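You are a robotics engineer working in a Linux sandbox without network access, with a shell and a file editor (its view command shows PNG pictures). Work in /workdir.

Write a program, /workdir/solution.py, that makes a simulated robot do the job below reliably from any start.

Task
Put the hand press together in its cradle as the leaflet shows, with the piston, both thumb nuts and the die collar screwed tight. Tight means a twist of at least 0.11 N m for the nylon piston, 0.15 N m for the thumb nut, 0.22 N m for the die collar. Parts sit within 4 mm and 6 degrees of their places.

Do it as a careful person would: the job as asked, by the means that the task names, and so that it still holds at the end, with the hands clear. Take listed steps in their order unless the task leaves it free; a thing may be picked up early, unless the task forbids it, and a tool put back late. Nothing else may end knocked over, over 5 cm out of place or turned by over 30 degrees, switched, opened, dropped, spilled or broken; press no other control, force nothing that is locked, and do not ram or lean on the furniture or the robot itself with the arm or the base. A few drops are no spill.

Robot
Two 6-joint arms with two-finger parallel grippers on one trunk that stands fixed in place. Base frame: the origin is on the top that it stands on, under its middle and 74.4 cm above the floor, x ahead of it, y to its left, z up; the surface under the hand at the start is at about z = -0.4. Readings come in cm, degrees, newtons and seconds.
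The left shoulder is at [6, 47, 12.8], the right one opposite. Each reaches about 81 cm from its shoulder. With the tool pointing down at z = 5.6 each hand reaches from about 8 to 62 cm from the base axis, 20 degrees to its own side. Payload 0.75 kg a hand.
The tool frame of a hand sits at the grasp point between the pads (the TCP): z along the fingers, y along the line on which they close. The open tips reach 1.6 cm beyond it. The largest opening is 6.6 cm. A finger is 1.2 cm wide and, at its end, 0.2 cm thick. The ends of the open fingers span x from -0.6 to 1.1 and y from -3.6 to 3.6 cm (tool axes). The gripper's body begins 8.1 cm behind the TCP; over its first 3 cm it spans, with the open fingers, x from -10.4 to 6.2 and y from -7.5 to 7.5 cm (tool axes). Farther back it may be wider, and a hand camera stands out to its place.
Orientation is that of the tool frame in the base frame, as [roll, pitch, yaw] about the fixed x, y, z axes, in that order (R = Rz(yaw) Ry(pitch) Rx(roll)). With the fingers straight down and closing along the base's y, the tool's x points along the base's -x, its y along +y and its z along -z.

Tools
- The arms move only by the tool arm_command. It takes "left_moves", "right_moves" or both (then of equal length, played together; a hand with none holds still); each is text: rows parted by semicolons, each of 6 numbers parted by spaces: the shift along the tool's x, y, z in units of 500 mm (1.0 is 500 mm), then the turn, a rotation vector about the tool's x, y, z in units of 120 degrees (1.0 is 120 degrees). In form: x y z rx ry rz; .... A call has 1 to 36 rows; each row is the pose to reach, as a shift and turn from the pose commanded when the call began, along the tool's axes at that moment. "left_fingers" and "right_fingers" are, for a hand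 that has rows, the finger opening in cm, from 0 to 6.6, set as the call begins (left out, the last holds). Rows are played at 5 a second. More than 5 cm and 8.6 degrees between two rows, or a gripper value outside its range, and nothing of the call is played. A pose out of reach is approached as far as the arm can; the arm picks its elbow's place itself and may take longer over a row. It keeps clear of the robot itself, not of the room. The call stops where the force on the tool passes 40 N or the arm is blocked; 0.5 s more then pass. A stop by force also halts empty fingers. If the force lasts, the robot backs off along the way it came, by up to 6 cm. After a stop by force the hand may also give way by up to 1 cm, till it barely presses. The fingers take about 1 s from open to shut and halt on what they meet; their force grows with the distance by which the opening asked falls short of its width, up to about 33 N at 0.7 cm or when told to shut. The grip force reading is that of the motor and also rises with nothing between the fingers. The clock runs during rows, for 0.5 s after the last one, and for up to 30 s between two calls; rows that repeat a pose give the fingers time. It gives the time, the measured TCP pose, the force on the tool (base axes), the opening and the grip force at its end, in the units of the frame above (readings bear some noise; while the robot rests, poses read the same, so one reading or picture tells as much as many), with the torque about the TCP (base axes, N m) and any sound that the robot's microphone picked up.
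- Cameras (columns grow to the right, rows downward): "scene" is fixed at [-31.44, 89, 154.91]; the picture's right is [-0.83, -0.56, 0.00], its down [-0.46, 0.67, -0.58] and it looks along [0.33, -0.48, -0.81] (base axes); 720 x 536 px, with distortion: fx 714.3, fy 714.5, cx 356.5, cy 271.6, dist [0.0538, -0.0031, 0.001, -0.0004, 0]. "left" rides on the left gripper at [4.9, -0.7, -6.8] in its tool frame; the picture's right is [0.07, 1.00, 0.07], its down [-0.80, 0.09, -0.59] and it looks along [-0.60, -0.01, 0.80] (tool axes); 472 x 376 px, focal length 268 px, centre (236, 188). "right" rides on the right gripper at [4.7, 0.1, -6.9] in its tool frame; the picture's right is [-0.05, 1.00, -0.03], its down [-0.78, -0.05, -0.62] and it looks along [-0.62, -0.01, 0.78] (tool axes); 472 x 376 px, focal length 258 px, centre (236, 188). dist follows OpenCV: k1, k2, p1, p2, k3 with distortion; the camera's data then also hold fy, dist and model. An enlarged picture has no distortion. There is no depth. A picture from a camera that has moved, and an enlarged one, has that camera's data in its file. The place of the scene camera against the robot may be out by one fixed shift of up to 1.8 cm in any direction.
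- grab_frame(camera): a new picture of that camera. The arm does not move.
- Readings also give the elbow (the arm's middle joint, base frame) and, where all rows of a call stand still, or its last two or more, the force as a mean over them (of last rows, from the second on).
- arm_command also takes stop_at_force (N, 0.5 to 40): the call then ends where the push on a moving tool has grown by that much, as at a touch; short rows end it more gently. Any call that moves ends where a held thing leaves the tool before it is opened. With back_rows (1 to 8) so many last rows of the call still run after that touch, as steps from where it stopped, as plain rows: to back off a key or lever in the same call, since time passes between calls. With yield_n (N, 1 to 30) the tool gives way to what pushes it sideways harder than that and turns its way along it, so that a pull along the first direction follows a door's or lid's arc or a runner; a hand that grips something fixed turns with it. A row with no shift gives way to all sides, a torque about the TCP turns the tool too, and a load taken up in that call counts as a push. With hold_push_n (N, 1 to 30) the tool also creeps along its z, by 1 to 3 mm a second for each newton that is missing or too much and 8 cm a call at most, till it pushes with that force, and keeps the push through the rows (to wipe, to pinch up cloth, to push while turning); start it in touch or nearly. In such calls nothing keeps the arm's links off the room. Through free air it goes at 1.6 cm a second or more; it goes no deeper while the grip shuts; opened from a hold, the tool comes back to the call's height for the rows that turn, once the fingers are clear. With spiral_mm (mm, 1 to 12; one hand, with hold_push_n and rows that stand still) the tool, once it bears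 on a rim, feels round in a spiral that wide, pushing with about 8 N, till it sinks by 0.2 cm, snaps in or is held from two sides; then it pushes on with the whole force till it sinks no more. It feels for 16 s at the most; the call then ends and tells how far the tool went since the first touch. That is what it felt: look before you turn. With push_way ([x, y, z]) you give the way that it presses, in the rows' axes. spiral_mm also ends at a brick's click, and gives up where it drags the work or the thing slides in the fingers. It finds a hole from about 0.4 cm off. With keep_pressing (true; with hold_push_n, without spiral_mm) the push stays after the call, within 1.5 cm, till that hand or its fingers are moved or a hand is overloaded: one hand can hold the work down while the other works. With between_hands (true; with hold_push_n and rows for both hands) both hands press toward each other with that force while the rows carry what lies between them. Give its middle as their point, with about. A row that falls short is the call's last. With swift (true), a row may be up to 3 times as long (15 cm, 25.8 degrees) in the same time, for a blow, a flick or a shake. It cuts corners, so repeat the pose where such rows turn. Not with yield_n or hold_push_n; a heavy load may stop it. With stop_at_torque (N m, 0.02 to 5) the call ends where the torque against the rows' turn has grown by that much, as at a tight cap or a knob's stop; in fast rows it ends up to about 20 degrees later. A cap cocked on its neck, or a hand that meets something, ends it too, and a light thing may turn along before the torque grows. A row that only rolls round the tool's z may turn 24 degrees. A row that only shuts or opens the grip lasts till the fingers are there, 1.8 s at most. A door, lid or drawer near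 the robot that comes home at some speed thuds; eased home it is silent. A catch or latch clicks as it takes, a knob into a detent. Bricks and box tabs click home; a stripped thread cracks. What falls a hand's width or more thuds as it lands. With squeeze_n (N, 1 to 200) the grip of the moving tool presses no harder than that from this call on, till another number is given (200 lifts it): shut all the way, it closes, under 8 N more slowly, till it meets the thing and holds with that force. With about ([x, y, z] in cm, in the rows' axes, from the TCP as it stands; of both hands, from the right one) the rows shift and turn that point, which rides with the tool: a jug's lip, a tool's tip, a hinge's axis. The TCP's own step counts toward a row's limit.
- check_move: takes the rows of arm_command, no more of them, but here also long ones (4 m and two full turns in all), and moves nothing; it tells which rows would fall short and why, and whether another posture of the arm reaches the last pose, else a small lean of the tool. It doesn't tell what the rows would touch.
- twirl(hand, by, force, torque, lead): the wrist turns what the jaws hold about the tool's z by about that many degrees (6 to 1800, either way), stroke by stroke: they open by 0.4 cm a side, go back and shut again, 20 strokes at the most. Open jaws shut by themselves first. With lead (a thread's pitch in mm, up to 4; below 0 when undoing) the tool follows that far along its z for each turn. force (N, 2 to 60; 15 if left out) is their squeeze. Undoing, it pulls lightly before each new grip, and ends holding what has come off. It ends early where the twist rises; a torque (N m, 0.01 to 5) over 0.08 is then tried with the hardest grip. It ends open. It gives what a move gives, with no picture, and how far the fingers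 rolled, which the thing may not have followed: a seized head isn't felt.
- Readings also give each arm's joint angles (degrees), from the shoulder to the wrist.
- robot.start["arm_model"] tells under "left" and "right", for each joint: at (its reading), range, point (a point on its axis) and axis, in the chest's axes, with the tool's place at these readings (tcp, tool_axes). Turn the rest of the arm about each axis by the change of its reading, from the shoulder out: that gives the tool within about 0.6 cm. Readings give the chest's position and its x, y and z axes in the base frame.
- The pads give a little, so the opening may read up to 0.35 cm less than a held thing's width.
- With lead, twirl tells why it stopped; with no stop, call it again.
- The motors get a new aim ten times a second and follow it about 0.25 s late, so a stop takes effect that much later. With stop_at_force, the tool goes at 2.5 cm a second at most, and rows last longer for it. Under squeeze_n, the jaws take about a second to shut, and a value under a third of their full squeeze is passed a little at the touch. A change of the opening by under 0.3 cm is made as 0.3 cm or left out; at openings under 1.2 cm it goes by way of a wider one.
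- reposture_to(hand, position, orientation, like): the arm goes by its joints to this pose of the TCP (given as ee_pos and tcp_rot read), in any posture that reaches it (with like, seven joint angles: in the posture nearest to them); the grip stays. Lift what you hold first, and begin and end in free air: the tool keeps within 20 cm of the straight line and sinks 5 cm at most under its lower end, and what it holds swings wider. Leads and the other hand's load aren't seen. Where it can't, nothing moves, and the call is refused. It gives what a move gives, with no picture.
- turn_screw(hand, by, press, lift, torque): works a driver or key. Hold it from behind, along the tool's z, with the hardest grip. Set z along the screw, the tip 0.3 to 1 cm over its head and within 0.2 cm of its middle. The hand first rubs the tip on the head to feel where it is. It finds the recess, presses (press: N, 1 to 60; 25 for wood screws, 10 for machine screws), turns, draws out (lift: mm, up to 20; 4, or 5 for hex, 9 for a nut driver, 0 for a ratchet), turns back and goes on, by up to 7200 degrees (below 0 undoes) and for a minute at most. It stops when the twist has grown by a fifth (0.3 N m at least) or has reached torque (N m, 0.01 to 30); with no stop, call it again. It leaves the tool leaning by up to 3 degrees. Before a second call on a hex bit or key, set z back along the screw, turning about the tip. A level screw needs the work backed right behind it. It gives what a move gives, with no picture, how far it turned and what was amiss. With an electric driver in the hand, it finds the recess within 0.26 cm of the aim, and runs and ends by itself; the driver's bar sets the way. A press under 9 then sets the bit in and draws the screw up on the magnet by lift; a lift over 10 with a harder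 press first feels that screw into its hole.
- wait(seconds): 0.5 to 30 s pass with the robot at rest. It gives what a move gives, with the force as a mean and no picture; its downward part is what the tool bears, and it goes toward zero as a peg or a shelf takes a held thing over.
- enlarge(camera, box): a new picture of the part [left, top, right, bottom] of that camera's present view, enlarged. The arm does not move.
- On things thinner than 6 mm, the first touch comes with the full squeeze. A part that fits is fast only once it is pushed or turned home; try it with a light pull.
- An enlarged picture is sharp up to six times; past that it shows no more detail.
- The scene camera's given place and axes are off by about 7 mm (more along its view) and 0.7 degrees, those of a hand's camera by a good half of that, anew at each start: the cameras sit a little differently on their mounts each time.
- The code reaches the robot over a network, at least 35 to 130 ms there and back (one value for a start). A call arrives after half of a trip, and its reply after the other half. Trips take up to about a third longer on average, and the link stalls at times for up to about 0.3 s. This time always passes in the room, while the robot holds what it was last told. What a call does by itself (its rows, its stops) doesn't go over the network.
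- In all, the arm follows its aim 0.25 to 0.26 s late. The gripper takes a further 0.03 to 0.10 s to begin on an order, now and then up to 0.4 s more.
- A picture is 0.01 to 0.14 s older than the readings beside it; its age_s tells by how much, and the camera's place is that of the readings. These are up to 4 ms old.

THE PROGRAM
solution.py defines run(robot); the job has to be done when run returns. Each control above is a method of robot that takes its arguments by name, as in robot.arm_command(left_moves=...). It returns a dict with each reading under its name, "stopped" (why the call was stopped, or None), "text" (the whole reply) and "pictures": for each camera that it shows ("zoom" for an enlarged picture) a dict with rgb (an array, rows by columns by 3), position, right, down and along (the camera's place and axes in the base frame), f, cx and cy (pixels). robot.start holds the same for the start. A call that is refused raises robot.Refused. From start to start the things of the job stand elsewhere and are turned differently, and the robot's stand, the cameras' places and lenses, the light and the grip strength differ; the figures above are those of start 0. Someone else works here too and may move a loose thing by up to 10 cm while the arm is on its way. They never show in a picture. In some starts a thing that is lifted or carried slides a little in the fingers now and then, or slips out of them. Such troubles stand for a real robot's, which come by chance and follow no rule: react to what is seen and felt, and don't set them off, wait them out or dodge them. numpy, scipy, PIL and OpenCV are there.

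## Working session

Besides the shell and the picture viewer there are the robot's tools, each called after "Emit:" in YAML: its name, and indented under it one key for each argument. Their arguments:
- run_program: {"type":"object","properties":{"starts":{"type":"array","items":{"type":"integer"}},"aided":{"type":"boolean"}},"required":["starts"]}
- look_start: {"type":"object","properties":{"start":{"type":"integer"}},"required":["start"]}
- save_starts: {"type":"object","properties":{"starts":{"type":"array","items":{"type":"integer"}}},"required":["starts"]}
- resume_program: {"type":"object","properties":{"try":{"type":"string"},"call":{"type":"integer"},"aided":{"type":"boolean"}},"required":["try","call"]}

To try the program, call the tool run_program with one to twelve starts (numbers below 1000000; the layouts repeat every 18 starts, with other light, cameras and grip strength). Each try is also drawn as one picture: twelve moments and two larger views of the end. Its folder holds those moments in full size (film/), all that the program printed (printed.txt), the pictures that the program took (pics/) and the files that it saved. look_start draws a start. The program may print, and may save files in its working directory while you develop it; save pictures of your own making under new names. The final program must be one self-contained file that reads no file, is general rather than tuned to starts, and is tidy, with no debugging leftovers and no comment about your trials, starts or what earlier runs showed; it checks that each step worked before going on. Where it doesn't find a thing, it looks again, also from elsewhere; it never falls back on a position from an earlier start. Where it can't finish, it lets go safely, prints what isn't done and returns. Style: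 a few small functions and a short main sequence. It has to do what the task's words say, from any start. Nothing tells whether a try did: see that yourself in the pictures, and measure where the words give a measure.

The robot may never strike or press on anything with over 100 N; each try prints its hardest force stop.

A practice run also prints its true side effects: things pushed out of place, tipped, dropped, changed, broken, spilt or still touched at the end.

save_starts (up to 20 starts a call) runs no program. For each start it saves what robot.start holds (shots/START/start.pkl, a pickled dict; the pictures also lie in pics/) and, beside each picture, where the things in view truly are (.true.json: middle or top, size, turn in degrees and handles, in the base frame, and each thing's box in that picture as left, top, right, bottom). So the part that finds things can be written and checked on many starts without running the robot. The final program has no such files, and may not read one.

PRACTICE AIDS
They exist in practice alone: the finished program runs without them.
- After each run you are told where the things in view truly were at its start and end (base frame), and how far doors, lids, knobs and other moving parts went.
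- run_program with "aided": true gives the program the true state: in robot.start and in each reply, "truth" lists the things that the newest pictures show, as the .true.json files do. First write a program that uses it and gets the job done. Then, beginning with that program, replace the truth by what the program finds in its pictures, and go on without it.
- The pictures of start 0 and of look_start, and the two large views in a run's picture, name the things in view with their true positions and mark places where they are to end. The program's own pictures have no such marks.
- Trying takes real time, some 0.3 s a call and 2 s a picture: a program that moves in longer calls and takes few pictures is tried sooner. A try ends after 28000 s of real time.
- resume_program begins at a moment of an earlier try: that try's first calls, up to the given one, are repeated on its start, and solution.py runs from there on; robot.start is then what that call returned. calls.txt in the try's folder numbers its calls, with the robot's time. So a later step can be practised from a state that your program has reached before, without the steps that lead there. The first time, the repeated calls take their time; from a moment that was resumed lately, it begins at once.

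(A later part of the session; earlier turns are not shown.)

Emit:
run_program:
  starts: [144,145,146,152,154,160]
  aided: true

```text
start 144: the program ran to its end; ended at 2364 s after 1740 calls; force stops 0; side effects: none; picture: runs/038_start144/film.png
truly, at the start (base frame, cm): pale press bar middle [28.2, 40.1, 3.0], turned 90.0 degrees; brass barrel middle [44.0, -22.4, 3.2], turned -86.0 degrees; dark press bar middle [37.1, 38.8, 2.3], turned -90.0 degrees; steel die middle [24.0, -32.3, 1.1], turned -36.0 degrees; nylon piston middle [38.6, -38.0, 1.7], turned 60.0 degrees; thumb nut middle [32.4, -30.2, 1.1], turned 130.0 degrees; thumb nut middle [26.9, -25.8, 1.1], turned -135.0 degrees; die collar middle [29.4, -43.7, 1.2], turned -104.0 degrees; press cradle middle [28.6, -1.7, 4.1], turned -90.0 degrees; hand press leaflet middle [62.0, -9.3, 12.9], turned -95.0 degrees; ribbed bar board middle [32.0, 39.4, 0.7], turned -97.0 degrees; brass parts board middle [34.1, -33.4, 0.7], turned -80.0 degrees
truly, at the end (base frame, cm): pale press bar middle [28.7, -1.6, 5.0], turned 90.0 degrees; brass barrel middle [28.7, -1.6, 9.5], turned -91.0 degrees; dark press bar middle [28.7, -1.6, 7.3], turned -90.0 degrees; steel die middle [28.6, -1.7, 12.8], turned -37.0 degrees; thumb nut middle [28.5, -6.5, 8.7], turned -148.0 degrees; thumb nut middle [28.8, 3.3, 8.7], turned -64.0 degrees; die collar middle [28.7, -1.6, 12.4], turned -109.0 degrees; ribbed bar board middle [32.0, 39.4, 0.7], turned -97.0 degrees; brass parts board middle [34.1, -33.4, 0.7], turned -80.0 degrees
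.   0.1] tilt 1 yaw -47.0
1598  2156    sink 1.78 [-0.03 -0.12 -0.79] push -4
1599  2156    hand collar m0.73 open -0.17 shift [-0.01  0.02  0.02] turn [-0.1  2.7 -0.1] true d[-0.1  0.   0. ] tilt 0 yaw -47.0
1599  2156  lower collar False height 1.26
collar: the collar does not go on
1599  2156 attempt
1605  2164    hand collar m0.70 open -0.17 shift [-0.   -0.02 -0.01] turn [ 0.1 -2.4 -0.1] true d[-0.   0.1 -0. ] tilt 4 yaw -28.0
1610  2173    sink 0.88 [ 0.05  0.19 -0.53] push 1
1612  2176  set down collar [14.88 -5.94  0.46]
1620  2188    see r die 3 m0.75 at [28.57 -1.44 12.78] moved [-0.   -0.01 -0.01] tilt 0.3 true d[-0.   0.1 -0. ] tilt 0 yaw -37.0
1631  2204    see r collar 3 m0.61 at [14.86 -5.95  0.28] moved [-0.03 -0.02 -0.19] tilt 0.3 true d[-0.   0.  -0.1] tilt 0 yaw -27.0
1632  2204  pick right collar lean 0 strain 6.5
1638  2212    see r collar 1 m0.70 at [14.83 -5.98  0.39] moved [-0.03 -0.02  0.12] tilt 0.5 true d[-0.1  0.  -0. ] tilt 0 yaw -27.0
1642  2218    sink 0.71 [ 0.07  0.04 -0.82] push 2
1646  2222    hand collar m0.65 open -0.14 shift [-0.   -0.03 -0.14] turn [-0.  -0.6  0. ] true d[-0.  0.  0.] tilt 2 yaw -27.0
1650  2229    hand collar m0.65 open -0.14 shift [ 0.01  0.   -0.  ] turn [ 0.1  0.2 -0. ] true d[-0.  -0.   0.1] tilt 0 yaw -30.0
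1654  2241    home 2 [ 0.05 -0.03 -0.29] [-0.4 -0.1 -0.3] elbow 55
1655  2241    hand collar m0.71 open -0.14 shift [0.01 0.03 0.03] turn [-0.   0.1 -0. ] true d[-0.  0.  0.] tilt 1 yaw -31.0
1662  2250    sink 1.69 [-0.02 -0.2  -1.22] push -4
1663  2250    hand collar m0.78 open -0.14 shift [-0.03 -0.    0.02] turn [-0.1  2.4  0.1] true d[-0. -0.  0.] tilt 0 yaw -31.0
1663  2250  lower collar True height 0.74
1683  2263    see r collar 3 m0.65 at [28.56 -1.63 12.8 ] moved [-0.01 -0.19 -0.01] tilt 0.6 true d[-0.   0.1 -0.1] tilt 0 yaw -30.0
1683  2263    see r dark bar 3 m0.75 at [28.61 -1.64  7.3 ] moved [-0.02 -0.23 -0.01] tilt 0.3 true d[ 0. -0. -0.] tilt 0 yaw -90.0
1683  2263  begun collar [0.04 0.04 0.44] tilt 0.6 yaw 67.4
1718  2346  tighten True [-0.01  0.01  0.01  0.37  0.46]
1738  2356    see r collar 3 m0.66 at [28.62 -1.58 12.38] moved [0.06 0.05 0.03] tilt 0.5 true d[-0.1  0.  -0. ] tilt 0 yaw -109.0
1738  2356    see r dark bar 3 m0.73 at [28.65 -1.61  7.32] moved [0.04 0.04 0.02] tilt 0.2 true d[-0.1 -0.   0. ] tilt 0 yaw -90.0
1738  2356  finish collar True [0.06 0.05 0.01] tilt 0.5 yaw 79.6
The press is put together.
1738  2356 attempt
1740  2364 end real 2892 cpu 80 rss 534

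start 145: the program ran to its end; ended at 998 s after 746 calls; force stops 1, the hardest at 47 N; side effects: none; picture: runs/038_start145/film.png
truly, at the start (base frame, cm): pale press bar middle [30.8, 41.9, 3.0], turned 75.0 degrees; brass barrel middle [37.7, -17.8, 4.1], turned 38.0 degrees; dark press bar middle [40.7, 35.6, 2.4], turned 77.0 degrees; steel die middle [25.2, -34.8, 1.5], turned 40.0 degrees; nylon piston middle [31.3, -35.2, 2.2], turned -142.0 degrees; thumb nut middle [20.8, -24.5, 1.5], turned 76.0 degrees; thumb nut middle [19.1, -34.0, 1.5], turned 139.0 degrees; die collar middle [38.8, -35.4, 1.4], turned 57.0 degrees; press cradle middle [26.0, 4.4, 4.8], turned -98.0 degrees; brass parts board middle [28.4, -28.3, 1.1], turned -98.0 degrees; hand press leaflet middle [59.5, 3.4, 13.1], turned -101.0 degrees; ribbed bar board middle [36.4, 39.1, 0.8], turned -116.0 degrees
truly, at the end (base frame, cm): pale press bar middle [24.0, 1.4, 6.7], turned -100.0 degrees; brass barrel middle [37.7, -17.8, 4.1], turned 38.0 degrees; dark press bar middle [40.7, 35.6, 2.4], turned 77.0 degrees; steel die middle [25.2, -34.8, 1.5], turned 40.0 degrees; nylon piston middle [24.1, 1.7, 10.9], turned -77.0 degrees; thumb nut middle [20.8, -24.5, 1.5], turned 76.0 degrees; thumb nut middle [19.1, -34.0, 1.5], turned 139.0 degrees; die collar middle [38.8, -35.4, 1.4], turned 57.0 degrees; ribbed bar board middle [36.4, 39.1, 0.8], turned -116.0 degrees; brass parts board middle [28.4, -28.3, 1.1], turned -98.0 degrees
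 -0.16 shift [-0.03  0.02  0.01] turn [ 0.3 -0.3 -0.1] true d[ 0.1  0.2 -0. ] tilt 1 yaw 8.0
 426   562  lower piston False height 0.97
 429   565    hand piston m0.73 open -0.16 shift [-0.07  0.03 -0.01] turn [-0.  -1.1 -0.1] true d[ 0.1  0.2 -0. ] tilt 2 yaw 8.0
 434   581    home 3 [-0.    0.03 -0.17] [-0.4  0.  -0. ] elbow 31
 435   581    hand piston m0.73 open -0.16 shift [0.05 0.   0.01] turn [ 0.1 -0.1 -0.1] true d[ 0.1  0.2 -0. ] tilt 0 yaw 8.0
 439   586    sink 1.33 [-0.07 -0.12 -0.73] push -6
 440   586    hand piston m0.73 open -0.16 shift [-0.05 -0.02 -0.02] turn [ 0.   0.1 -0. ] true d[ 0.1  0.2 -0. ] tilt 1 yaw 8.0
 440   586  lower piston False height 0.86
 443   589    hand piston m0.73 open -0.16 shift [ 0.04 -0.01  0.02] turn [ 0.1 -0.1 -0. ] true d[ 0.   0.2 -0. ] tilt 1 yaw 8.0
 453   625    home 8 [-0.08  0.02 -0.11] [-0.  0.  0.] elbow 34
 454   625    hand piston m0.74 open -0.16 shift [-0.08  0.02 -0.01] turn [-0.1 -2.1  0. ] true d[ 0.   0.1 -0. ] tilt 3 yaw 8.0
 454   625  lower piston False height 1.66
piston: the piston does not go on
 454   625 attempt
piston: the right arm was stopped: stopped in row 18 (right hand): the held thing left the tool; the commanded pose is now the measured one
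 458   632 attempt
 476   649    see r pale bar 3 m0.18 at [26.    4.68  6.22] moved [-0.1   0.42  0.56] tilt 3.2 true d[ 2.   3.3 -0.6] tilt 4 yaw -100.0
 514   691 scan 7
 514   691  seek pale bar [23.76 -0.1   5.92] tilt 1
piston: the pale bar was not where it was expected
 514   691 attempt
 532   711    see r pale bar 3 m0.66 at [24.01  1.51  6.73] moved [0.25 1.61 0.81] tilt 4.3 true d[0.  0.1 0. ] tilt 4 yaw -100.0
 540   723    see r piston 3 m0.08 at [16.14 -1.28  3.72] moved [ 0.11 -0.38  0.25] tilt 3.7 true d[-8.  -3.  -7.2] tilt 4 yaw -77.0
 576   763 scan 7
 576   763  seek piston [ 30.71 -18.37   3.75] tilt 87
piston: the piston was not where it was expected
 576   763 attempt
 586   788    see r piston 3 m0.07 at [ 30.75 -18.51   3.46] moved [ 0.04 -0.13 -0.28] tilt 96.0 true d[  6.6 -20.2  -7.4] tilt 4 yaw -77.0
 743   960 scan 30
 743   960  seek piston [ 22.93 -67.56   2.08] tilt 83
piston: the piston was not where it was expected
 743   960 attempt
piston: the right arm was stopped: stopped in row 24 (right hand): the force on the tool passed its limit at 47 N (the readings are from after the stop); the commanded pose is now the measured one
 746   998 attempt
 746   998 DEV ABORT
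 746   998 end real 1267 cpu 101 rss 696

start 146: the program ran to its end; ended at 3120 s after 2634 calls; force stops 2, the hardest at 42 N; side effects: none; picture: runs/038_start146/film.png
truly, at the start (base frame, cm): pale press bar middle [16.9, 24.3, 3.2], turned 78.0 degrees; brass barrel middle [43.5, -33.6, 3.8], turned -54.0 degrees; dark press bar middle [26.9, 21.6, 2.5], turned 73.0 degrees; steel die middle [49.5, -56.7, 0.7], turned 147.0 degrees; nylon piston middle [43.0, -50.7, 2.1], turned -71.0 degrees; thumb nut middle [27.5, -34.5, 0.7], turned -27.0 degrees; thumb nut middle [49.1, -44.9, 1.4], turned -118.0 degrees; die collar middle [34.3, -43.0, 1.5], turned -64.0 degrees; press cradle middle [26.8, -14.7, 4.5], turned -81.0 degrees; brass parts board middle [40.8, -43.5, 1.1], turned -82.0 degrees; ribbed bar board middle [21.4, 21.5, 0.9], turned -105.0 degrees; hand press leaflet middle [58.6, -4.2, 13.2], turned -86.0 degrees
truly, at the end (base frame, cm): pale press bar middle [25.3, -17.7, 5.3], turned 104.0 degrees; brass barrel middle [25.3, -17.6, 9.8], turned -77.0 degrees; dark press bar middle [25.3, -17.7, 7.7], turned 104.0 degrees; steel die middle [25.3, -17.6, 13.1], turned -112.0 degrees; thumb nut middle [24.2, -12.8, 9.0], turned -147.0 degrees; thumb nut middle [26.4, -22.5, 9.1], turned 34.0 degrees; die collar middle [25.3, -17.6, 12.8], turned -80.0 degrees; ribbed bar board middle [21.4, 21.5, 0.9], turned -105.0 degrees; brass parts board middle [40.8, -43.5, 1.1], turned -82.0 degrees; press cradle middle [25.3, -17.6, 4.5], turned -76.0 degrees; hand press leaflet middle [58.6, -4.2, 13.2], turned -86.0 degrees
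  0.4   0.35  0.11  0.12  0.19  0.27  0.28  0.15 -0.05 -0.01  0.07  0.19  0.14  0.01  0.01]
1954  2351  tighten False [ 0.    0.   -0.02 -0.02  0.01  0.02 -0.02  0.05 -0.02 -0.02  0.04 -0.01  0.01 -0.02  0.01 -0.04 -0.02  0.04 -0.02  0.03 -0.02 -0.02]
1982  2392  tighten False [ 0.    0.02 -0.01  0.02  0.04  0.    0.03  0.04  0.07  0.04  0.05 -0.01  0.04 -0.   -0.01  0.06  0.03  0.03  0.02 -0.03  0.03  0.03]
collar: the right arm was stopped: stopped in row 3 (right hand): the force on the tool passed its limit at 42 N (the readings are from after the stop); the commanded pose is now the measured one
1990  2409 attempt
2009  2418    see r collar 3 m0.22 at [ 27.07 -14.37  13.15] moved [-0.16 -0.1  -0.23] tilt 6.4 true d[2.1 3.3 0.4] tilt 0 yaw -82.0
2009  2418    see r dark bar 3 m0.20 at [ 27.36 -14.29   7.82] moved [0.08 0.01 0.02] tilt 0.8 true d[2.4 3.4 0.1] tilt 0 yaw 103.0
2048  2466 scan 7
2048  2466  seek collar [ 24.86 -26.06   1.6 ] tilt 16
collar: the collar was not where it was expected
2048  2466 attempt
2056  2484    see r collar 3 m0.18 at [ 25.02 -26.15   2.02] moved [ 0.16 -0.09  0.42] tilt 21.2 true d[  0.   -8.5 -10.8] tilt 0 yaw -82.0
2214  2643 scan 30
2214  2643  seek collar [ 24.57 -25.3    1.69] tilt 8
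collar: the collar was not where it was expected
2214  2643 attempt
2224  2679    see r collar 3 m0.20 at [ 23.96 -25.37   1.77] moved [-0.61 -0.07  0.08] tilt 2.7 true d[ -1.   -7.7 -11. ] tilt 0 yaw -82.0
2260  2714 scan 7
2260  2714  seek collar [ 24.57 -25.38   1.63] tilt 16
collar: the collar was not where it was expected
2260  2714 attempt
2266  2723    see r collar 3 m0.15 at [ 24.31 -25.49   1.89] moved [-0.25 -0.11  0.26] tilt 21.4 true d[ -0.7  -7.8 -10.9] tilt 0 yaw -82.0
2424  2882 scan 30
2424  2882  seek collar [ 24.62 -25.32   1.72] tilt 9
collar: the collar was not where it was expected
2424  2882 attempt
2434  2917    see r collar 3 m0.19 at [ 24.45 -25.09   1.88] moved [-0.16  0.23  0.15] tilt 19.7 true d[ -0.5  -7.4 -10.9] tilt 0 yaw -82.0
2470  2952 scan 7
2470  2952  seek collar [ 24.82 -25.41   1.27] tilt 12
collar: the collar was not where it was expected
2470  2952 attempt
2476  2964    see r collar 3 m0.19 at [ 24.93 -25.36   1.17] moved [ 0.11  0.05 -0.1 ] tilt 19.5 true d[ -0.4  -7.8 -11.6] tilt 0 yaw -80.0
2634  3120 scan 30
2634  3120  seek collar [ 24.56 -25.59   1.51] tilt 10
collar: the collar was not where it was expected
2634  3120 attempt
2634  3120 DEV ABORT
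2634  3120 end real 3703 cpu 141 rss 533

start 152: the program ran to its end; ended at 1413 s after 1107 calls; force stops 0; side effects: none; picture: runs/038_start152/film.png
truly, at the start (base frame, cm): pale press bar middle [26.6, 45.6, 3.2], turned 80.0 degrees; brass barrel middle [39.6, -19.6, 3.9], turned 116.0 degrees; dark press bar middle [39.1, 42.0, 2.6], turned 102.0 degrees; steel die middle [44.8, -14.1, 1.2], turned 140.0 degrees; nylon piston middle [25.6, -37.3, 1.3], turned -79.0 degrees; thumb nut middle [29.2, -15.6, 1.5], turned 170.0 degrees; thumb nut middle [32.1, -25.6, 1.5], turned -47.0 degrees; die collar middle [31.0, -36.0, 0.8], turned 103.0 degrees; press cradle middle [25.0, 8.2, 4.6], turned -87.0 degrees; hand press leaflet middle [57.6, 3.4, 13.3], turned -90.0 degrees; brass parts board middle [34.4, -21.8, 1.1], turned -87.0 degrees; ribbed bar board middle [32.1, 43.9, 1.0], turned -91.0 degrees
truly, at the end (base frame, cm): pale press bar middle [27.0, 5.8, 5.4], turned -87.0 degrees; brass barrel middle [39.6, -19.6, 3.9], turned 116.0 degrees; dark press bar middle [39.1, 42.0, 2.6], turned 102.0 degrees; steel die middle [44.8, -14.1, 1.2], turned 140.0 degrees; nylon piston middle [27.0, 5.8, 8.8], turned 15.0 degrees; thumb nut middle [29.2, -15.6, 1.5], turned 170.0 degrees; thumb nut middle [32.1, -25.6, 1.5], turned -47.0 degrees; die collar middle [31.0, -36.0, 0.8], turned 103.0 degrees; press cradle middle [27.0, 5.9, 4.6], turned -87.0 degrees; ribbed bar board middle [32.1, 43.9, 1.0], turned -91.0 degrees; hand press leaflet middle [57.6, 3.4, 13.3], turned -90.0 degrees; brass parts board middle [34.4, -21.8, 1.1], turned -87.0 degrees
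.2  0.2] tilt 0 yaw -87.0
 424   488  begun piston [-0.01  0.01  0.55] tilt 0.6 yaw -4.3
 501   648  tighten False [ 0.08  0.08  0.12  0.05  0.03 -0.   -0.    0.02  0.02  0.01  0.02  0.02  0.02 -0.03  0.03  0.   -0.02 -0.03  0.03 -0.    0.01  0.02]
 533   695  tighten False [ 0.01  0.04  0.14  0.03  0.   -0.    0.    0.   -0.02  0.03 -0.07  0.02  0.01  0.04 -0.03  0.04 -0.    0.01 -0.01 -0.02 -0.02  0.03]
 563   738  tighten False [ 0.1   0.1   0.11  0.01 -0.03  0.   -0.02 -0.02  0.02 -0.    0.01 -0.    0.02  0.    0.    0.   -0.01 -0.02 -0.02 -0.02  0.03  0.  ]
 595   785  tighten False [ 0.07  0.21  0.19  0.02 -0.02  0.02  0.03  0.02 -0.01  0.01 -0.03 -0.01  0.02  0.    0.04 -0.01  0.02  0.01  0.04  0.03 -0.03  0.02]
 627   832  tighten False [-0.01  0.16  0.17  0.01  0.03  0.01  0.02  0.   -0.01  0.01 -0.02 -0.02  0.02  0.02  0.02 -0.    0.03  0.02  0.01  0.03  0.01  0.04]
piston: the piston does not come tight
 631   844 attempt
 650   853    see l piston 3 m0.14 at [24.89  8.13  9.32] moved [-0.03  0.21 -0.13] tilt 0.7 true d[-2.1  2.3  0.5] tilt 0 yaw 15.0
 650   853    see l pale bar 3 m0.16 at [24.83  7.76  5.87] moved [-0.04 -0.13  0.28] tilt 0.8 true d[-2.2  2.   0.5] tilt 0 yaw -87.0
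 688   898 scan 7
 688   898  seek piston [26.57 14.31  2.95] tilt 93
piston: the piston was not where it was expected
 688   898 attempt
 696   915    see l piston 3 m0.13 at [26.88 14.15  3.6 ] moved [ 0.3  -0.16  0.65] tilt 92.0 true d[-0.1  8.3 -5.2] tilt 0 yaw 15.0
 855  1081 scan 30
 855  1081  seek piston [36.73 51.65  2.48] tilt 80
piston: the piston was not where it was expected
 855  1081 attempt
 861  1114    see l piston 3 m0.18 at [36.61 51.76  2.63] moved [-0.12  0.1   0.15] tilt 75.6 true d[ 9.6 46.  -6.2] tilt 0 yaw 15.0
 898  1156 scan 7
 898  1156  seek piston [36.66 52.09  2.27] tilt 86
piston: the piston was not where it was expected
 898  1156 attempt
 904  1172    see l piston 3 m0.17 at [36.67 52.04  2.53] moved [ 0.   -0.04  0.26] tilt 85.9 true d[ 9.7 46.2 -6.3] tilt 0 yaw 15.0
1064  1340 scan 30
1064  1340  seek piston [36.78 51.89  1.99] tilt 89
piston: the piston was not where it was expected
1064  1340 attempt
1070  1370    see l piston 3 m0.20 at [36.5  51.83  2.31] moved [-0.28 -0.06  0.32] tilt 81.8 true d[ 9.5 46.  -6.5] tilt 0 yaw 15.0
1107  1412 scan 7
1107  1412  seek piston [36.7  51.76  2.26] tilt 85
piston: the piston was not where it was expected
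1107  1412 attempt
1107  1412 DEV ABORT
1107  1412 end real 1549 cpu 137 rss 687

start 154: the program ran to its end; ended at 2876 s after 5986 calls; force stops 0; side effects: hp die is still touched; picture: runs/038_start154/film.png
truly, at the start (base frame, cm): pale press bar middle [26.2, 51.2, 2.8], turned 92.0 degrees; brass barrel middle [41.5, -8.7, 3.3], turned 88.0 degrees; dark press bar middle [37.6, 51.2, 2.2], turned 95.0 degrees; steel die middle [40.7, -20.9, 0.9], turned 177.0 degrees; nylon piston middle [49.3, -28.4, 1.2], turned -41.0 degrees; thumb nut middle [27.4, -31.7, 0.2], turned -124.0 degrees; thumb nut middle [50.6, -20.8, 0.4], turned 92.0 degrees; die collar middle [42.5, -28.5, 1.0], turned -128.0 degrees; press cradle middle [29.4, 11.4, 3.9], turned -87.0 degrees; brass parts board middle [39.1, -19.6, 0.6], turned -89.0 degrees; ribbed bar board middle [32.6, 51.4, 0.5], turned -89.0 degrees; hand press leaflet middle [62.6, 8.9, 12.7], turned -81.0 degrees
truly, at the end (base frame, cm): pale press bar middle [29.4, 11.2, 4.8], turned -87.0 degrees; brass barrel middle [29.4, 11.2, 9.2], turned 92.0 degrees; dark press bar middle [29.4, 11.2, 7.1], turned 93.0 degrees; steel die middle [14.6, -5.6, 2.8], turned -136.0 degrees; thumb nut middle [29.3, 16.0, 8.5], turned 168.0 degrees; die collar middle [39.1, -25.5, 1.0], turned -128.0 degrees; press cradle middle [29.4, 11.4, 3.9], turned -87.0 degrees; ribbed bar board middle [32.6, 51.4, 0.5], turned -89.0 degrees; brass parts board middle [39.1, -19.6, 0.6], turned -89.0 degrees
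 true d[ 0.5 -0.3 -0.1] tilt 0 yaw -165.0
5633  2388    sink 0.83 [ 0.15 -0.34 -0.89] push 3
5637  2393    hand nut m0.72 open -0.11 shift [-0.05  0.01  0.1 ] turn [-0.1 -1.5  0. ] true d[ 0.4 -0.3 -0. ] tilt 2 yaw -164.0
5641  2398    hand nut m0.71 open -0.11 shift [-0.02  0.01  0.01] turn [-0.1 -0.2  0. ] true d[ 0.5 -0.3 -0. ] tilt 2 yaw -144.0
5644  2406    home 1 [0.   0.04 0.06] [ 0.3  0.  -0. ] elbow 72
5645  2406    hand nut m0.73 open -0.11 shift [0.02 0.01 0.04] turn [-0.  -0.2  0. ] true d[ 0.5 -0.4  0. ] tilt 2 yaw -144.0
5647  2409    sink 1.15 [ 0.03 -0.06 -1.12] push 4
5648  2409    hand nut m0.70 open -0.11 shift [-0.04  0.01  0.03] turn [0.1 2.9 0. ] true d[ 0.5 -0.4 -0. ] tilt 0 yaw -142.0
5648  2409  lower nut True height 0.45
5670  2421    see l nut 3 m0.72 at [30.04  5.96  9.17] moved [ 0.02 -0.01 -0.04] tilt 0.8 true d[ 0.4 -0.3  0.1] tilt 0 yaw -142.0
5670  2421    see l dark bar 3 m0.79 at [29.9  10.86  7.21] moved [ 0.01  0.04 -0.02] tilt 0.5 true d[ 0.5 -0.3  0.1] tilt 0 yaw 93.0
5670  2421  begun nut [-0.06 -0.02  0.57] tilt 0.8 yaw 59.2
5907  2797  tighten True [-0.01  0.02 -0.01 -0.02  0.04  0.09  0.16  0.22  0.25  0.26]
5930  2809    see l nut 3 m0.71 at [30.06  5.96  8.58] moved [ 0.02 -0.   -0.02] tilt 1.3 true d[ 0.5 -0.3  0.1] tilt 0 yaw 81.0
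5930  2809    see l dark bar 3 m0.79 at [29.93 10.85  7.22] moved [ 0.03 -0.01  0.01] tilt 0.0 true d[ 0.5 -0.4  0.1] tilt 0 yaw 93.0
5930  2809  finish nut True [-0.04 -0.02 -0.03] tilt 1.3 yaw 59.9
5930  2809 ===== die real 3348
5930  2809 attempt
5940  2829    see r die 3 m0.61 at [ 41.03 -21.25   1.07] moved [-0.01 -0.01 -0.03] tilt 0.3 true d[ 0.3 -0.3  0.2] tilt 0 yaw 177.0
5944  2829  pick right die lean 0 strain 1.3
5949  2837    see r die 1 m0.85 at [ 41.09 -21.26   1.03] moved [ 0.06 -0.02 -0.04] tilt 1.0 true d[ 0.4 -0.4  0.1] tilt 0 yaw 177.0
5958  2848    sink 0.63 [-0.11  0.13 -0.25] push -2
5962  2852    hand die m0.84 open -0.18 shift [-0.04 -0.04 -0.01] turn [-0.1  0.   0.1] true d[ 0.3 -0.4  0.1] tilt 1 yaw 168.0
die: the die is not in the right hand
5968  2860 attempt
die: the die is not in the right hand
5971  2864 attempt
die: the die is not in the right hand
5974  2866 attempt
die: the die is not in the right hand
5977  2869 attempt
die: the die is not in the right hand
5980  2871 attempt
die: the die is not in the right hand
5983  2874 attempt
die: the die is not in the right hand
5986  2876 attempt
5986  2876 DEV ABORT
5986  2876 end real 3407 cpu 140 rss 534

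start 160: the program ran to its end; ended at 2670 s after 3734 calls; force stops 0; side effects: none; picture: runs/038_start160/film.png
truly, at the start (base frame, cm): pale press bar middle [28.3, 48.1, 2.8], turned -122.0 degrees; brass barrel middle [36.2, -19.5, 3.4], turned -157.0 degrees; dark press bar middle [37.5, 43.9, 2.2], turned -124.0 degrees; steel die middle [29.4, -14.3, 1.1], turned -55.0 degrees; nylon piston middle [19.9, -30.1, 1.7], turned 72.0 degrees; thumb nut middle [25.5, -46.4, 0.4], turned -1.0 degrees; thumb nut middle [19.6, -16.8, 1.1], turned 64.0 degrees; press cradle middle [28.3, 6.6, 4.1], turned -97.0 degrees; ribbed bar board middle [32.9, 46.0, 0.6], turned -115.0 degrees; brass parts board middle [28.4, -24.6, 0.7], turned -93.0 degrees; hand press leaflet middle [58.2, -0.5, 12.9], turned -91.0 degrees
truly, at the end (base frame, cm): pale press bar middle [28.4, 7.0, 4.9], turned 83.0 degrees; brass barrel middle [28.3, 7.1, 9.3], turned -98.0 degrees; dark press bar middle [28.4, 7.1, 7.2], turned 83.0 degrees; steel die middle [28.3, 7.1, 12.5], turned 27.0 degrees; thumb nut middle [29.0, 11.9, 8.5], turned -7.0 degrees; thumb nut middle [27.7, 2.3, 8.5], turned -8.0 degrees; die collar middle [28.3, 7.1, 12.2], turned -2.0 degrees; ribbed bar board middle [32.9, 46.0, 0.6], turned -115.0 degrees; brass parts board middle [28.3, -24.7, 0.7], turned -93.0 degrees; press cradle middle [28.3, 6.9, 4.1], turned -97.0 degrees
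 0.1  0.3 -0.1] tilt 2 yaw 40.0
collar: the left arm was stopped: stopped in row 8 (left hand): the held thing left the tool; the commanded pose is now the measured one
3539  2407 attempt
3550  2424    see l die 3 m0.53 at [28.59  7.27 12.35] moved [-0.02 -0.02 -0.05] tilt 0.2 true d[ 0.2  0.2 -0.2] tilt 0 yaw 27.0
3560  2436    see l collar 3 m0.22 at [17.62 11.68  0.14] moved [-0.14 -0.01 -0.12] tilt 8.1 true d[-0.5  0.9 -0.3] tilt 0 yaw 2.0
3600  2488 scan 7
3600  2488  seek collar [18.21 11.03  0.35] tilt 2
collar: the collar was not where it was expected
3600  2488 attempt
3607  2498    see l die 3 m0.53 at [28.6   7.27 12.38] moved [0.01 0.01 0.03] tilt 0.5 true d[ 0.2  0.2 -0.1] tilt 0 yaw 27.0
3616  2510    see l collar 3 m0.60 at [18.21 11.    0.26] moved [ 0.   -0.02 -0.1 ] tilt 0.8 true d[ 0.1  0.2 -0.1] tilt 0 yaw 2.0
3617  2510  pick left collar lean 0 strain 3.9
3623  2520    see l collar 1 m0.73 at [18.26 10.99  0.36] moved [ 0.05 -0.02  0.1 ] tilt 0.8 true d[ 0.2  0.2 -0. ] tilt 0 yaw 2.0
3632  2530    sink 0.77 [ 0.13 -0.3  -0.8 ] push 2
3636  2534    hand collar m0.69 open -0.08 shift [ 0.04  0.05 -0.05] turn [0.1 0.  0.4] true d[ 0.2  0.2 -0.1] tilt 2 yaw 3.0
3640  2541    hand collar m0.67 open -0.08 shift [ 0.03  0.01 -0.05] turn [-0.1  0.1  0.2] true d[ 0.3  0.3 -0.1] tilt 1 yaw 88.0
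3643  2549    home 1 [ 0.05 -0.   -0.19] [ 0.3 -0.1 -0.1] elbow 75
3644  2549    hand collar m0.69 open -0.08 shift [-0.05 -0.    0.01] turn [ 0.  -0.7  0.1] true d[ 0.2  0.2 -0.1] tilt 1 yaw 89.0
3650  2556    sink 1.78 [-0.11  0.02 -1.5 ] push -0
3651  2556    hand collar m0.70 open -0.10 shift [ 0.05 -0.01  0.01] turn [ 0.1 -0.6 -0.1] true d[ 0.2  0.3 -0.2] tilt 1 yaw 90.0
3651  2556  lower collar True height 0.56
3672  2571    see l collar 3 m0.60 at [28.56  7.25 12.46] moved [-0.03 -0.02  0.05] tilt 1.4 
3672  2571    see l dark bar 3 m0.66 at [28.55  7.27  7.08] moved [-0.    0.01  0.06] tilt 0.4 true d[ 0.2  0.3 -0.1] tilt 0 yaw 83.0
3672  2571  begun collar [-0.03 -0.07  0.44] tilt 1.4 yaw -33.1
3712  2652  tighten True [ 0.02  0.   -0.03  0.17  0.22  0.31  0.36  0.42]
3732  2662    see l collar 3 m0.54 at [28.54  7.3  11.95] moved [-0.02  0.05 -0.08] tilt 0.5 
3732  2662    see l dark bar 3 m0.65 at [28.54  7.31  7.01] moved [-0.01  0.04 -0.07] tilt 0.5 true d[ 0.1  0.2 -0.2] tilt 0 yaw 83.0
3732  2662  finish collar True [-0.03 -0.07 -0.01] tilt 0.5 yaw -44.2
The press is put together.
3732  2662 attempt
3734  2670 end real 3154 cpu 127 rss 534
```

```bash
cd /workdir; awk '{print $1,$4,$8,$9}' /tmp/mem.log | sed -n '1~8p' | tr '\n' ';'; echo; cut -c1-175 runs/038_start144/printed.txt | sed 's/ true d/ d/; s/  */ /g' | grep -v "attempt\|see . .* 1 m" | head -150
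```

```text
11:43:54 350 3634 1.21;11:47:54 1902 2082 5.25;11:51:54 1992 1991 0.63;11:55:54 1994 1990 0.16;11:59:54 1983 2001 0.04;12:03:55 1993 1991 0.42;12:07:55 1646 2338 0.32;12:11:55 1373 2611 0.35;12:15:55 1374 2610 0.06;12:19:55 1377 2607 0.30;12:23:55 1374 2610 0.08;12:27:55 1385 2599 0.32;12:31:56 1381 2603 0.34;12:35:56 1193 2791 0.04;12:39:56 893 3091 0.17;12:43:56 570 3413 0.15;
 159 166 scan 30
 159 166 survey table -0.33 size 0.999 real 292 crad 0.70 (29,-2) t0 | dark 0.81 (37,39) t1 | pale 0.71 (28,40) t1 | barr 0.83 (44,-23) t13 | pist 0.84 (38,-38) t96 | coll 0
 159 166 ===== pale bar real 292
 175 206 see l cradle 3 m0.74 at [28.55 -1.77 4.19] moved [ 0.01 -0.01 -0.05] tilt 0.1 d[-0. -0.1 0.1] tilt 0 yaw -90.0
 191 220 see l pale bar 3 m0.67 at [28.29 40. 3. ] moved [0.02 0.01 0.04] tilt 0.5 d[ 0.1 -0.1 -0. ] tilt 0 yaw 90.0
 192 220 pick left pale bar lean 0 strain 0.3
 205 240 sink 0.75 [-0.03 -0.08 -0.81] push 3
 211 243 hand pale bar m0.75 open 0.18 shift [ 0. 0.07 -0.02] turn [ 0.1 -0.2 -0.3] d[ 0.1 -0.1 0.1] tilt 1 yaw 91.0
 217 250 hand pale bar m0.48 open 0.18 shift [0.05 0.01 0.41] turn [-0.1 2.2 -0.2] d[ 0.1 -0.1 -0.3] tilt 1 yaw 90.0
 221 262 home 2 [-0. 0.03 -0.22] [ 0.1 0.3 -0. ] elbow 83
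 225 262 hand pale bar m0.68 open 0.18 shift [ 0.01 0.01 -0.16] turn [ 0. -0.6 -0. ] d[ 0.1 -0. -0.2] tilt 2 yaw 90.0
 225 262 lower pale bar False height 5.25
 232 266 hand pale bar m0.48 open 0.18 shift [0.01 0.02 0.17] turn [ 0.2 0.8 -0.1] d[ 0.1 -0. -0.4] tilt 2 yaw 90.0
 237 282 home 3 [-0.02 -0.04 0.26] [-0.4 -0.2 -0.1] elbow 83
 241 282 hand pale bar m0.62 open 0.18 shift [-0.01 -0.05 -0.08] turn [ 0. -0.4 0.1] d[-0. -0.1 -0.2] tilt 2 yaw 90.0
 245 288 sink 2.40 [ 0.06 -0.05 -2.37] push 2
 249 288 hand pale bar m0.52 open 0.18 shift [0.02 0.01 0.13] turn [-0.1 0.8 -0.1] d[ 0.1 -0. -0.3] tilt 2 yaw 90.0
 260 302 sink 3.30 [ 0.02 0.03 -3.23] push 6
 264 302 hand pale bar m0.65 open 0.18 shift [-0.11 -0.02 -0.06] turn [0.8 0.1 0.3] d[ 0. -0.1 0. ] tilt 0 yaw 90.0
 264 302 lower pale bar True height 0.01
 295 320 see l pale bar 3 m0.82 at [28.54 -1.97 5.04] moved [-0.02 -0.19 0.01] tilt 0.4 d[-0.1 -0.2 0. ] tilt 0 yaw 90.0
 295 320 see l cradle 3 m0.71 at [28.54 -1.79 4.22] moved [-0.01 -0.02 0.06] tilt 0.1 d[-0.1 -0.1 0.1] tilt 0 yaw -90.0
 295 320 finish pale bar True [-0.17 -0. -0.04] tilt 0.4 yaw -0.1
 295 320 ===== piston real 456
 304 339 see r piston 3 m0.62 at [ 38.43 -38.01 1.83] moved [ 0.02 -0. 0. ] tilt 96.1 d[-0.2 -0. 0.1] tilt 96 yaw 60.0
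 308 339 pick right piston lean 45 strain 4.1
 320 364 sink 0.81 [-0.04 -0.03 -0.78] push 2
 323 368 hand piston m0.71 open -0.18 shift [ 0.02 -0.01 0.02] turn [0.1 0.7 0.5] d[-0.2 -0. 0. ] tilt 97 yaw 62.0
 331 380 hand piston m0.84 open -0.18 shift [-0. -0.01 -0.01] turn [ 0. -0.7 0.1] d[-0.1 0. -0.1] tilt 2 yaw 95.0
 337 389 sink 1.37 [ 0.01 -0.01 -1.09] push 10
 339 393 set down piston [ 14.91 -27.02 2.97]
 356 405 see r pale bar 3 m0.82 at [28.55 -1.86 4.97] moved [ 0.01 0.1 -0.07] tilt 0.5 d[-0. -0.1 -0. ] tilt 0 yaw 90.0
 363 417 see r piston 3 m0.55 at [ 14.91 -26.99 2.96] moved [-0. 0.02 -0.01] tilt 0.3 d[-0.1 0. 0.1] tilt 0 yaw 94.0
 364 417 pick right piston lean 0 strain 0.1
 373 431 sink 0.76 [-0.05 -0.01 -0.81] push 3
 377 435 hand piston m0.70 open -0.18 shift [-0.05 -0.03 0.07] turn [0.2 0.4 0.1] d[-0.1 0. -0. ] tilt 1 yaw 94.0
 380 442 hand piston m0.64 open -0.18 shift [-0.02 0. 0.01] turn [-0. -0. 0.] d[ 0. 0.1 -0. ] tilt 1 yaw 87.0
 384 455 home 2 [ 0.05 -0.03 -0.25] [-0.4 -0.1 -0. ] elbow 64
 385 455 hand piston m0.71 open -0.18 shift [ 0.04 -0. 0.03] turn [-0.1 0.1 0.1] d[-0. 0.1 -0.1] tilt 0 yaw 86.0
 391 462 sink 1.16 [-0.05 0.02 -0.85] push -3
 392 462 hand piston m0.72 open -0.18 shift [-0.03 0.02 -0.03] turn [ 0.1 -0. 0.1] d[ 0. 0.1 -0.1] tilt 1 yaw 86.0
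 392 462 lower piston True height 0.56
 411 474 see r piston 3 m0.63 at [28.51 -1.82 8.76] moved [-0.03 0.05 0.13] tilt 0.2 d[ 0. -0. 0.1] tilt 0 yaw 86.0
 411 474 see r pale bar 3 m0.83 at [28.52 -1.87 4.98] moved [-0.03 -0. 0.02] tilt 0.6 d[ 0. -0.1 -0. ] tilt 0 yaw 90.0
 411 474 begun piston [ 0.05 -0.01 0.49] tilt 0.2 yaw -1.1
 466 597 tighten True [ 0.01 0.04 -0.01 0.17 0.2 0.23 0.26]
 486 606 see r piston 3 m0.58 at [28.52 -1.81 8.36] moved [0.01 0. 0.08] tilt 0.3 d[-0.1 -0. 0.1] tilt 0 yaw -39.0
 486 606 see r pale bar 3 m0.81 at [28.53 -1.87 4.97] moved [ 0.01 -0. -0.02] tilt 0.7 d[-0.1 -0.1 -0. ] tilt 0 yaw 90.0
 486 606 finish piston True [ 0.05 -0.02 0.1 ] tilt 0.3 yaw -10.5
 486 606 ===== barrel real 777
 502 614 see r pale bar 3 m0.84 at [28.55 -1.85 4.98] moved [0.02 0.02 0.01] tilt 0.8 d[-0.1 -0.1 -0. ] tilt 0 yaw 90.0
 508 623 see r barrel 3 m0.76 at [ 43.92 -22.5 3.33] moved [0.01 0.02 0.08] tilt 13.3 d[-0.1 -0.1 0.1] tilt 14 yaw -86.0
 509 623 pick right barrel lean 0 strain 0.7
 519 642 sink 0.74 [-0.05 -0.03 -0.82] push 2
 523 647 hand barrel m0.85 open -0.02 shift [0.03 0. 0.01] turn [-0.1 -0.5 0. ] d[-0.1 -0.1 0.2] tilt 16 yaw -86.0
 527 654 hand barrel m0.85 open -0.04 shift [-0.03 -0.01 -0.02] turn [-0.1 -0.2 1. ] d[-0.1 0. 0.1] tilt 1 yaw -91.0
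 531 665 home 2 [ 0.02 -0.04 -0.05] [-0.1 0. 0.1] elbow 54
 532 665 hand barrel m0.85 open -0.04 shift [0.01 0.01 0.02] turn [ 0.1 -0. 0.3] d[-0. -0. 0.1] tilt 1 yaw -90.0
 537 672 sink 1.97 [ 0.04 0.07 -2.12] push -0
 538 672 hand barrel m0.85 open -0.04 shift [ 0.02 -0. 0.04] turn [0. 0. 0.1] d[0. 0.1 0. ] tilt 0 yaw -90.0
 547 684 sink 3.60 [-0.1 -0.15 -3.23] push -6
 548 684 hand barrel m0.83 open -0.04 shift [-0.03 0.01 -0.04] turn [ 0.2 -0.6 0.6] d[-0.1 -0.1 0.1] tilt 1 yaw -91.0
 548 684 lower barrel True height 0.26
 549 684 hand barrel m0.83 open -0.04 shift [ 0. 0. -0.] turn [ 0. -0. 0.1] d[-0.1 -0.1 0.1] tilt 1 yaw -91.0
 551 685 hand barrel m0.83 open -0.04 shift [ 0.01 -0.03 -0.01] turn [ 0. -0.2 0.1] d[-0.1 -0.1 0.1] tilt 1 yaw -90.0
 570 697 see r barrel 3 m0.74 at [28.43 -1.84 9.53] moved [-0.03 0.02 0.14] tilt 0.2 d[-0.1 0.1 0. ] tilt 0 yaw -90.0
 570 697 see r pale bar 3 m0.80 at [28.52 -1.88 5.01] moved [-0.03 -0.02 0.03] tilt 0.4 d[-0.1 -0.1 0. ] tilt 0 yaw 90.0
 570 697 finish barrel True [0.06 0.04 0.11] tilt 0.2 yaw -0.8
 570 697 ===== dark bar real 892
 580 716 see l barrel 3 m0.74 at [28.45 -1.97 9.53] moved [ 0.03 -0.13 0. ] tilt 0.0 d[-0. -0.1 0. ] tilt 0 yaw -90.0
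 596 729 see l dark bar 3 m0.71 at [37.12 38.66 2.37] moved [-0.01 -0.02 -0.01] tilt 0.1 d[ 0. -0.1 0.1] tilt 0 yaw -90.0
 597 729 pick left dark bar lean 0 strain 0.3
 609 747 sink 0.73 [-0.05 -0.05 -0.83] push 2
 615 750 hand dark bar m0.83 open 0.18 shift [ 0.04 0.07 -0.05] turn [ 0.1 0.1 -0.3] d[ 0.1 -0.1 0.1] tilt 2 yaw -90.0
 621 757 hand dark bar m0.79 open 0.18 shift [ 0.04 -0.04 -0. ] turn [ 0. 0. -0.] d[-0.1 -0. 0.1] tilt 2 yaw -91.0
 630 789 home 7 [-0.05 0.04 -0.26] [0.3 0.1 0.1] elbow 76
 634 789 hand dark bar m0.80 open 0.18 shift [-0.05 0.01 0.09] turn [0. 0.5 0. ] d[ 0. -0.1 0. ] tilt 1 yaw -90.0
 636 792 sink 0.41 [ 0. -0.04 -0.42] push 5
 640 792 hand dark bar m0.84 open 0.18 shift [ 0.01 0.03 -0.14] turn [-0. -0.9 -0. ] d[ 0. -0.1 0.1] tilt 0 yaw -90.0
 640 792 lower dark bar True height 5.72
 646 801 hand dark bar m0.82 open 0.24 shift [ 0.02 0.19 -0.57] turn [ 0. -4.1 -1.4] d[ 0. -0.1 0. ] tilt 4 yaw -89.0
 652 804 hand dark bar m0.84 open 0.24 shift [-0.06 0.06 0.53] turn [-0.2 3.4 -0.6] d[-0. -0.1 0. ] tilt 1 yaw -90.0
 674 821 see l dark bar 3 m0.76 at [28.51 -1.92 13.03] moved [ 0.05 0.06 -0.04] tilt 0.5 d[ 0. -0.1 0. ] tilt 1 yaw -90.0
 674 821 see l barrel 3 m0.77 at [28.55 -2.01 9.58] moved [ 0.1 -0.04 0.06] tilt 1.4 d[ 0.1 -0.2 0.1] tilt 0 yaw -91.0
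 674 821 begun dark bar [0.16 0.06 5.61] tilt 0.5 yaw 0.9
 681 841 home 3 [-0.03 -0.03 -0.01] [-0.4 -0.1 -0.2] elbow 42
 700 868 sink 6.41 [-0.03 0.13 -5.13] push -2
 719 879 see l dark bar 3 m0.73 at [28.59 -2.02 7.39] moved [ 0.08 -0.1 -0.04] tilt 0.1 d[-0. -0.1 0.1] tilt 0 yaw -90.0
 719 879 see l barrel 3 m0.75 at [28.58 -2.02 9.56] moved [ 0.03 -0.02 -0.02] tilt 0.1 d[-0. -0.1 0.1] tilt 0 yaw -91.0
 719 879 finish dark bar True [ 0. -0. -0.01] tilt 0.1 yaw 1.1
 719 879 ===== nut real 1130
 729 899 see r barrel 3 m0.80 at [28.57 -1.9 9.52] moved [-0.01 0.12 -0.03] tilt 0.3 d[-0. -0. 0.] tilt 0 yaw -91.0
 737 912 see r nut 3 m0.68 at [ 26.79 -25.8 1.13] moved [ 0.02 0.02 -0.04] tilt 1.8 d[-0.1 0. 0. ] tilt 0 yaw -135.0
 738 912 pick right nut lean 0 strain 1.2
 747 926 sink 0.82 [-0.03 -0.03 -0.82] push 3
 751 930 hand nut m0.79 open -0.12 shift [-0.04 -0.05 0.03] turn [-0.1 1.7 0. ] d[-0.1 0. -0.1] tilt 2 yaw -134.0
 756 942 hand nut m0.79 open -0.12 shift [0. 0.01 0.04] turn [-0. 0.4 -0. ] d[-0. -0. -0.1] tilt 2 yaw -109.0
 762 960 home 4 [0.01 0.07 0.28] [ 0.4 -0.1 -0.2] elbow 48
 763 960 hand nut m0.78 open -0.12 shift [ 0. -0.01 0. ] turn [-0.1 -0. 0. ] d[ 0.1 0. -0.1] tilt 4 yaw -109.0
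 766 964 sink 1.41 [ 0.04 0.01 -1.37] push 1
 767 964 hand nut m0.80 open -0.12 shift [ 0.02 -0.01 -0.01] turn [-0. 1.1 0. ] d[ 0. 0. -0.1] tilt 3 yaw -108.0
 767 964 lower nut True height 0.50
 791 984 see r nut 3 m0.65 at [28.66 3.03 9.21] moved [-0.01 0.04 -0.11] tilt 1.3 d[-0. 0. 0.] tilt 0 yaw -107.0
 791 984 see r dark bar 3 m0.80 at [28.57 -1.89 7.32] moved [-0.03 0.01 -0.04] tilt 0.3 d[-0. 0. 0.] tilt 0 yaw -90.0
 791 984 begun nut [ 0.01 -0.04 0.54] tilt 1.3 yaw 32.0
1044 1370 tighten True [ 0.01 -0.01 0.03 0.13 0.18 0.23 0.14 0.19 0.27 0.31]
1066 1382 see r nut 3 m0.39 at [28.76 3.26 8.03] moved [ 0.1 0.24 -0.64] tilt 14.0 d[ 0.1 -0.4 -0.7] tilt 0 yaw -63.0
1066 1382 see r dark bar 3 m0.63 at [28.61 -1.21 7.31] moved [ 0.04 0.68 -0.01] tilt 1.3 d[0. 0.1 0. ] tilt 0 yaw -90.0
1066 1382 finish nut False [-0.6 -0.1 -0.62] tilt 14.0 yaw 37.0
1086 1392 see r nut 3 m0.46 at [28.81 3.27 8.22] moved [0.05 0.01 0.19] tilt 24.1 d[ 0.1 -0.4 -0.5] tilt 0 yaw -63.0
1086 1392 see r dark bar 3 m0.74 at [28.6 -1.22 7.31] moved [-0.01 -0.01 0. ] tilt 1.1 d[0. 0.1 0. ] tilt 0 yaw -90.0
1086 1392 begun nut [-0.68 -0.26 -0.38] tilt 24.1 yaw 40.2
1100 1412 tighten True [ 0.01 -0.01 0.01 0.3 0.33]
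1122 1424 see r nut 3 m0.69 at [28.77 3.73 8.69] moved [-0.04 0.46 0.09] tilt 3.7 d[-0. 0. -0.] tilt 0 yaw -64.0
1122 1424 see r dark bar 3 m0.74 at [28.66 -1.16 7.34] moved [0.05 0.06 0.03] tilt 0.9 d[-0. 0. 0.] tilt 0 yaw -90.0
1122 1424 finish nut True [-0.04 -0.05 -0.01] tilt 3.7 yaw 35.6
1122 1424 ===== nut real 1811
1130 1434 see r barrel 3 m0.70 at [28.61 -1.2 9.5 ] moved [-0.01 -0.04 -0. ] tilt 0.2 d[-0.1 0. 0. ] tilt 0 yaw -91.0
1138 1447 see r nut 3 m0.69 at [ 32.23 -30.25 1.17] moved [-0.01 0.01 0. ] tilt 0.5 d[-0.2 -0. 0.1] tilt 0 yaw 130.0
1139 1447 pick right nut lean 0 strain 0.8
1148 1459 sink 0.77 [-0.05 -0.1 -0.84] push 3
1152 1464 hand nut m0.78 open -0.14 shift [ 0.02 -0.02 0.06] turn [0. 2.2 0. ] d[-0.2 0. 0.1] tilt 1 yaw 131.0
1155 1469 hand nut m0.78 open -0.14 shift [-0.06 -0.02 0.02] turn [-0.1 0.5 0. ] d[-0. 0. -0.] tilt 4 yaw 159.0
1164 1501 home 7 [0.02 0.05 0.13] [-0.1 -0. -0.1] elbow 81
1165 1501 hand nut m0.78 open -0.14 shift [0.04 0.02 0. ] turn [-0. 0.2 -0. ] d[-0. 0. -0.1] tilt 3 yaw 159.0
1168 1506 sink 1.25 [ 0.03 -0.06 -1.24] push 4
1169 1506 hand nut m0.83 open -0.20 shift [ 0. -0.01 -0. ] turn [ 0. 2.8 -0. ] d[-0. 0.1 -0.1] tilt 0 yaw 169.0
1169 1506 lower nut True height 0.47
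1193 1526 see r nut 3 m0.68 at [28.49 -6.16 9.23] moved [ 0.01 -0.07 -0.08] tilt 1.9 d[-0. 0. 0.] tilt 0 yaw 169.0
1193 1526 see r dark bar 3 m0.76 at [28.65 -1.28 7.35] moved [ 0.02 -0.08 0.01] tilt 0.3 d[-0.1 0. 0. ] tilt 0 yaw -90.0
1193 1526 begun nut [0.03 0.03 0.5 ] tilt 1.9 yaw 31.3
1392 1848 tighten True [0.03 0.02 0.01 0.14 0.13 0.19 0.21 0.22 0.3 0.33]
1414 1860 see r nut 3 m0.67 at [28.48 -6.32 8.62] moved [-0.01 -0.17 -0.11] tilt 0.8 d[-0. 0.1 -0.1] tilt 0 yaw -148.0
1414 1860 see r dark bar 3 m0.77 at [28.64 -1.44 7.32] moved [-0.01 -0.16 -0.03] tilt 0.1 d[-0.1 -0. 0. ] tilt 0 yaw -90.0
1414 1860 finish nut True [ 0.02 0.01 -0.07] tilt 0.8 yaw 30.9
1414 1860 ===== die real 2309
1423 1870 see r barrel 3 m0.75 at [28.61 -1.42 9.5 ] moved [-0.01 0.02 0.02] tilt 0.2 d[ 0. -0. 0.] tilt 0 yaw -91.0
1431 1884 see r die 3 m0.77 at [ 23.89 -32.3 1.2 ] moved [ 0.01 -0.02 0.01] tilt 0.4 d[-0.1 0. 0.1] tilt 0 yaw -36.0
1432 1884 pick right die lean 0 strain 0.8
1442 1897 sink 0.83 [-0.12 0.05 -0.92] push 2
1445 1900 hand die m0.91 open -0.16 shift [0.04 0.01 0. ] turn [ 0.1 -0.7 0. ] d[-0.1 -0. 0.1] tilt 1 yaw -36.0
1449 1909 hand die m0.89 open -0.16 shift [-0.03 -0. 0. ] turn [0.1 0.4 0. ] d[-0.1 0.1 0. ] tilt 1 yaw -38.0
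1454 1925 home 3 [-0.03 0.03 0.01] [ 0.1 0.1 -0.1] elbow 56
1455 1925 hand die m0.87 open -0.16 shift [ 0.01 0.01 -0.06] turn [0.1 0.1 0. ] d[-0. 0. 0.] tilt 0 yaw -38.0
1460 1932 sink 0.91 [-0.01 -0.12 -0.61] push -3
1461 1932 hand die m0.88 open -0.16 shift [ 0. -0.02 0.01] turn [ 0. -0. 0.] d[-0. -0. 0.1] tilt 1 yaw -38.0
1461 1932 lower die True height 0.34
1480 1943 see r die 3 m0.80 at [28.57 -1.42 12.78] moved [-0.03 -0. -0.26] tilt 0.3 d[-0. 0.1 -0. ] tilt 0 yaw -37.0
1480 1943 see r dark bar 3 m0.76 at [28.64 -1.4 7.31] moved [ 0. 0.01 -0.03] tilt 0.2 d[-0.1 -0. 0. ] tilt 0 yaw -90.0
1480 1943 finish die True [-0.02 0.03 -0.03] tilt 0.3 yaw -63.6
```

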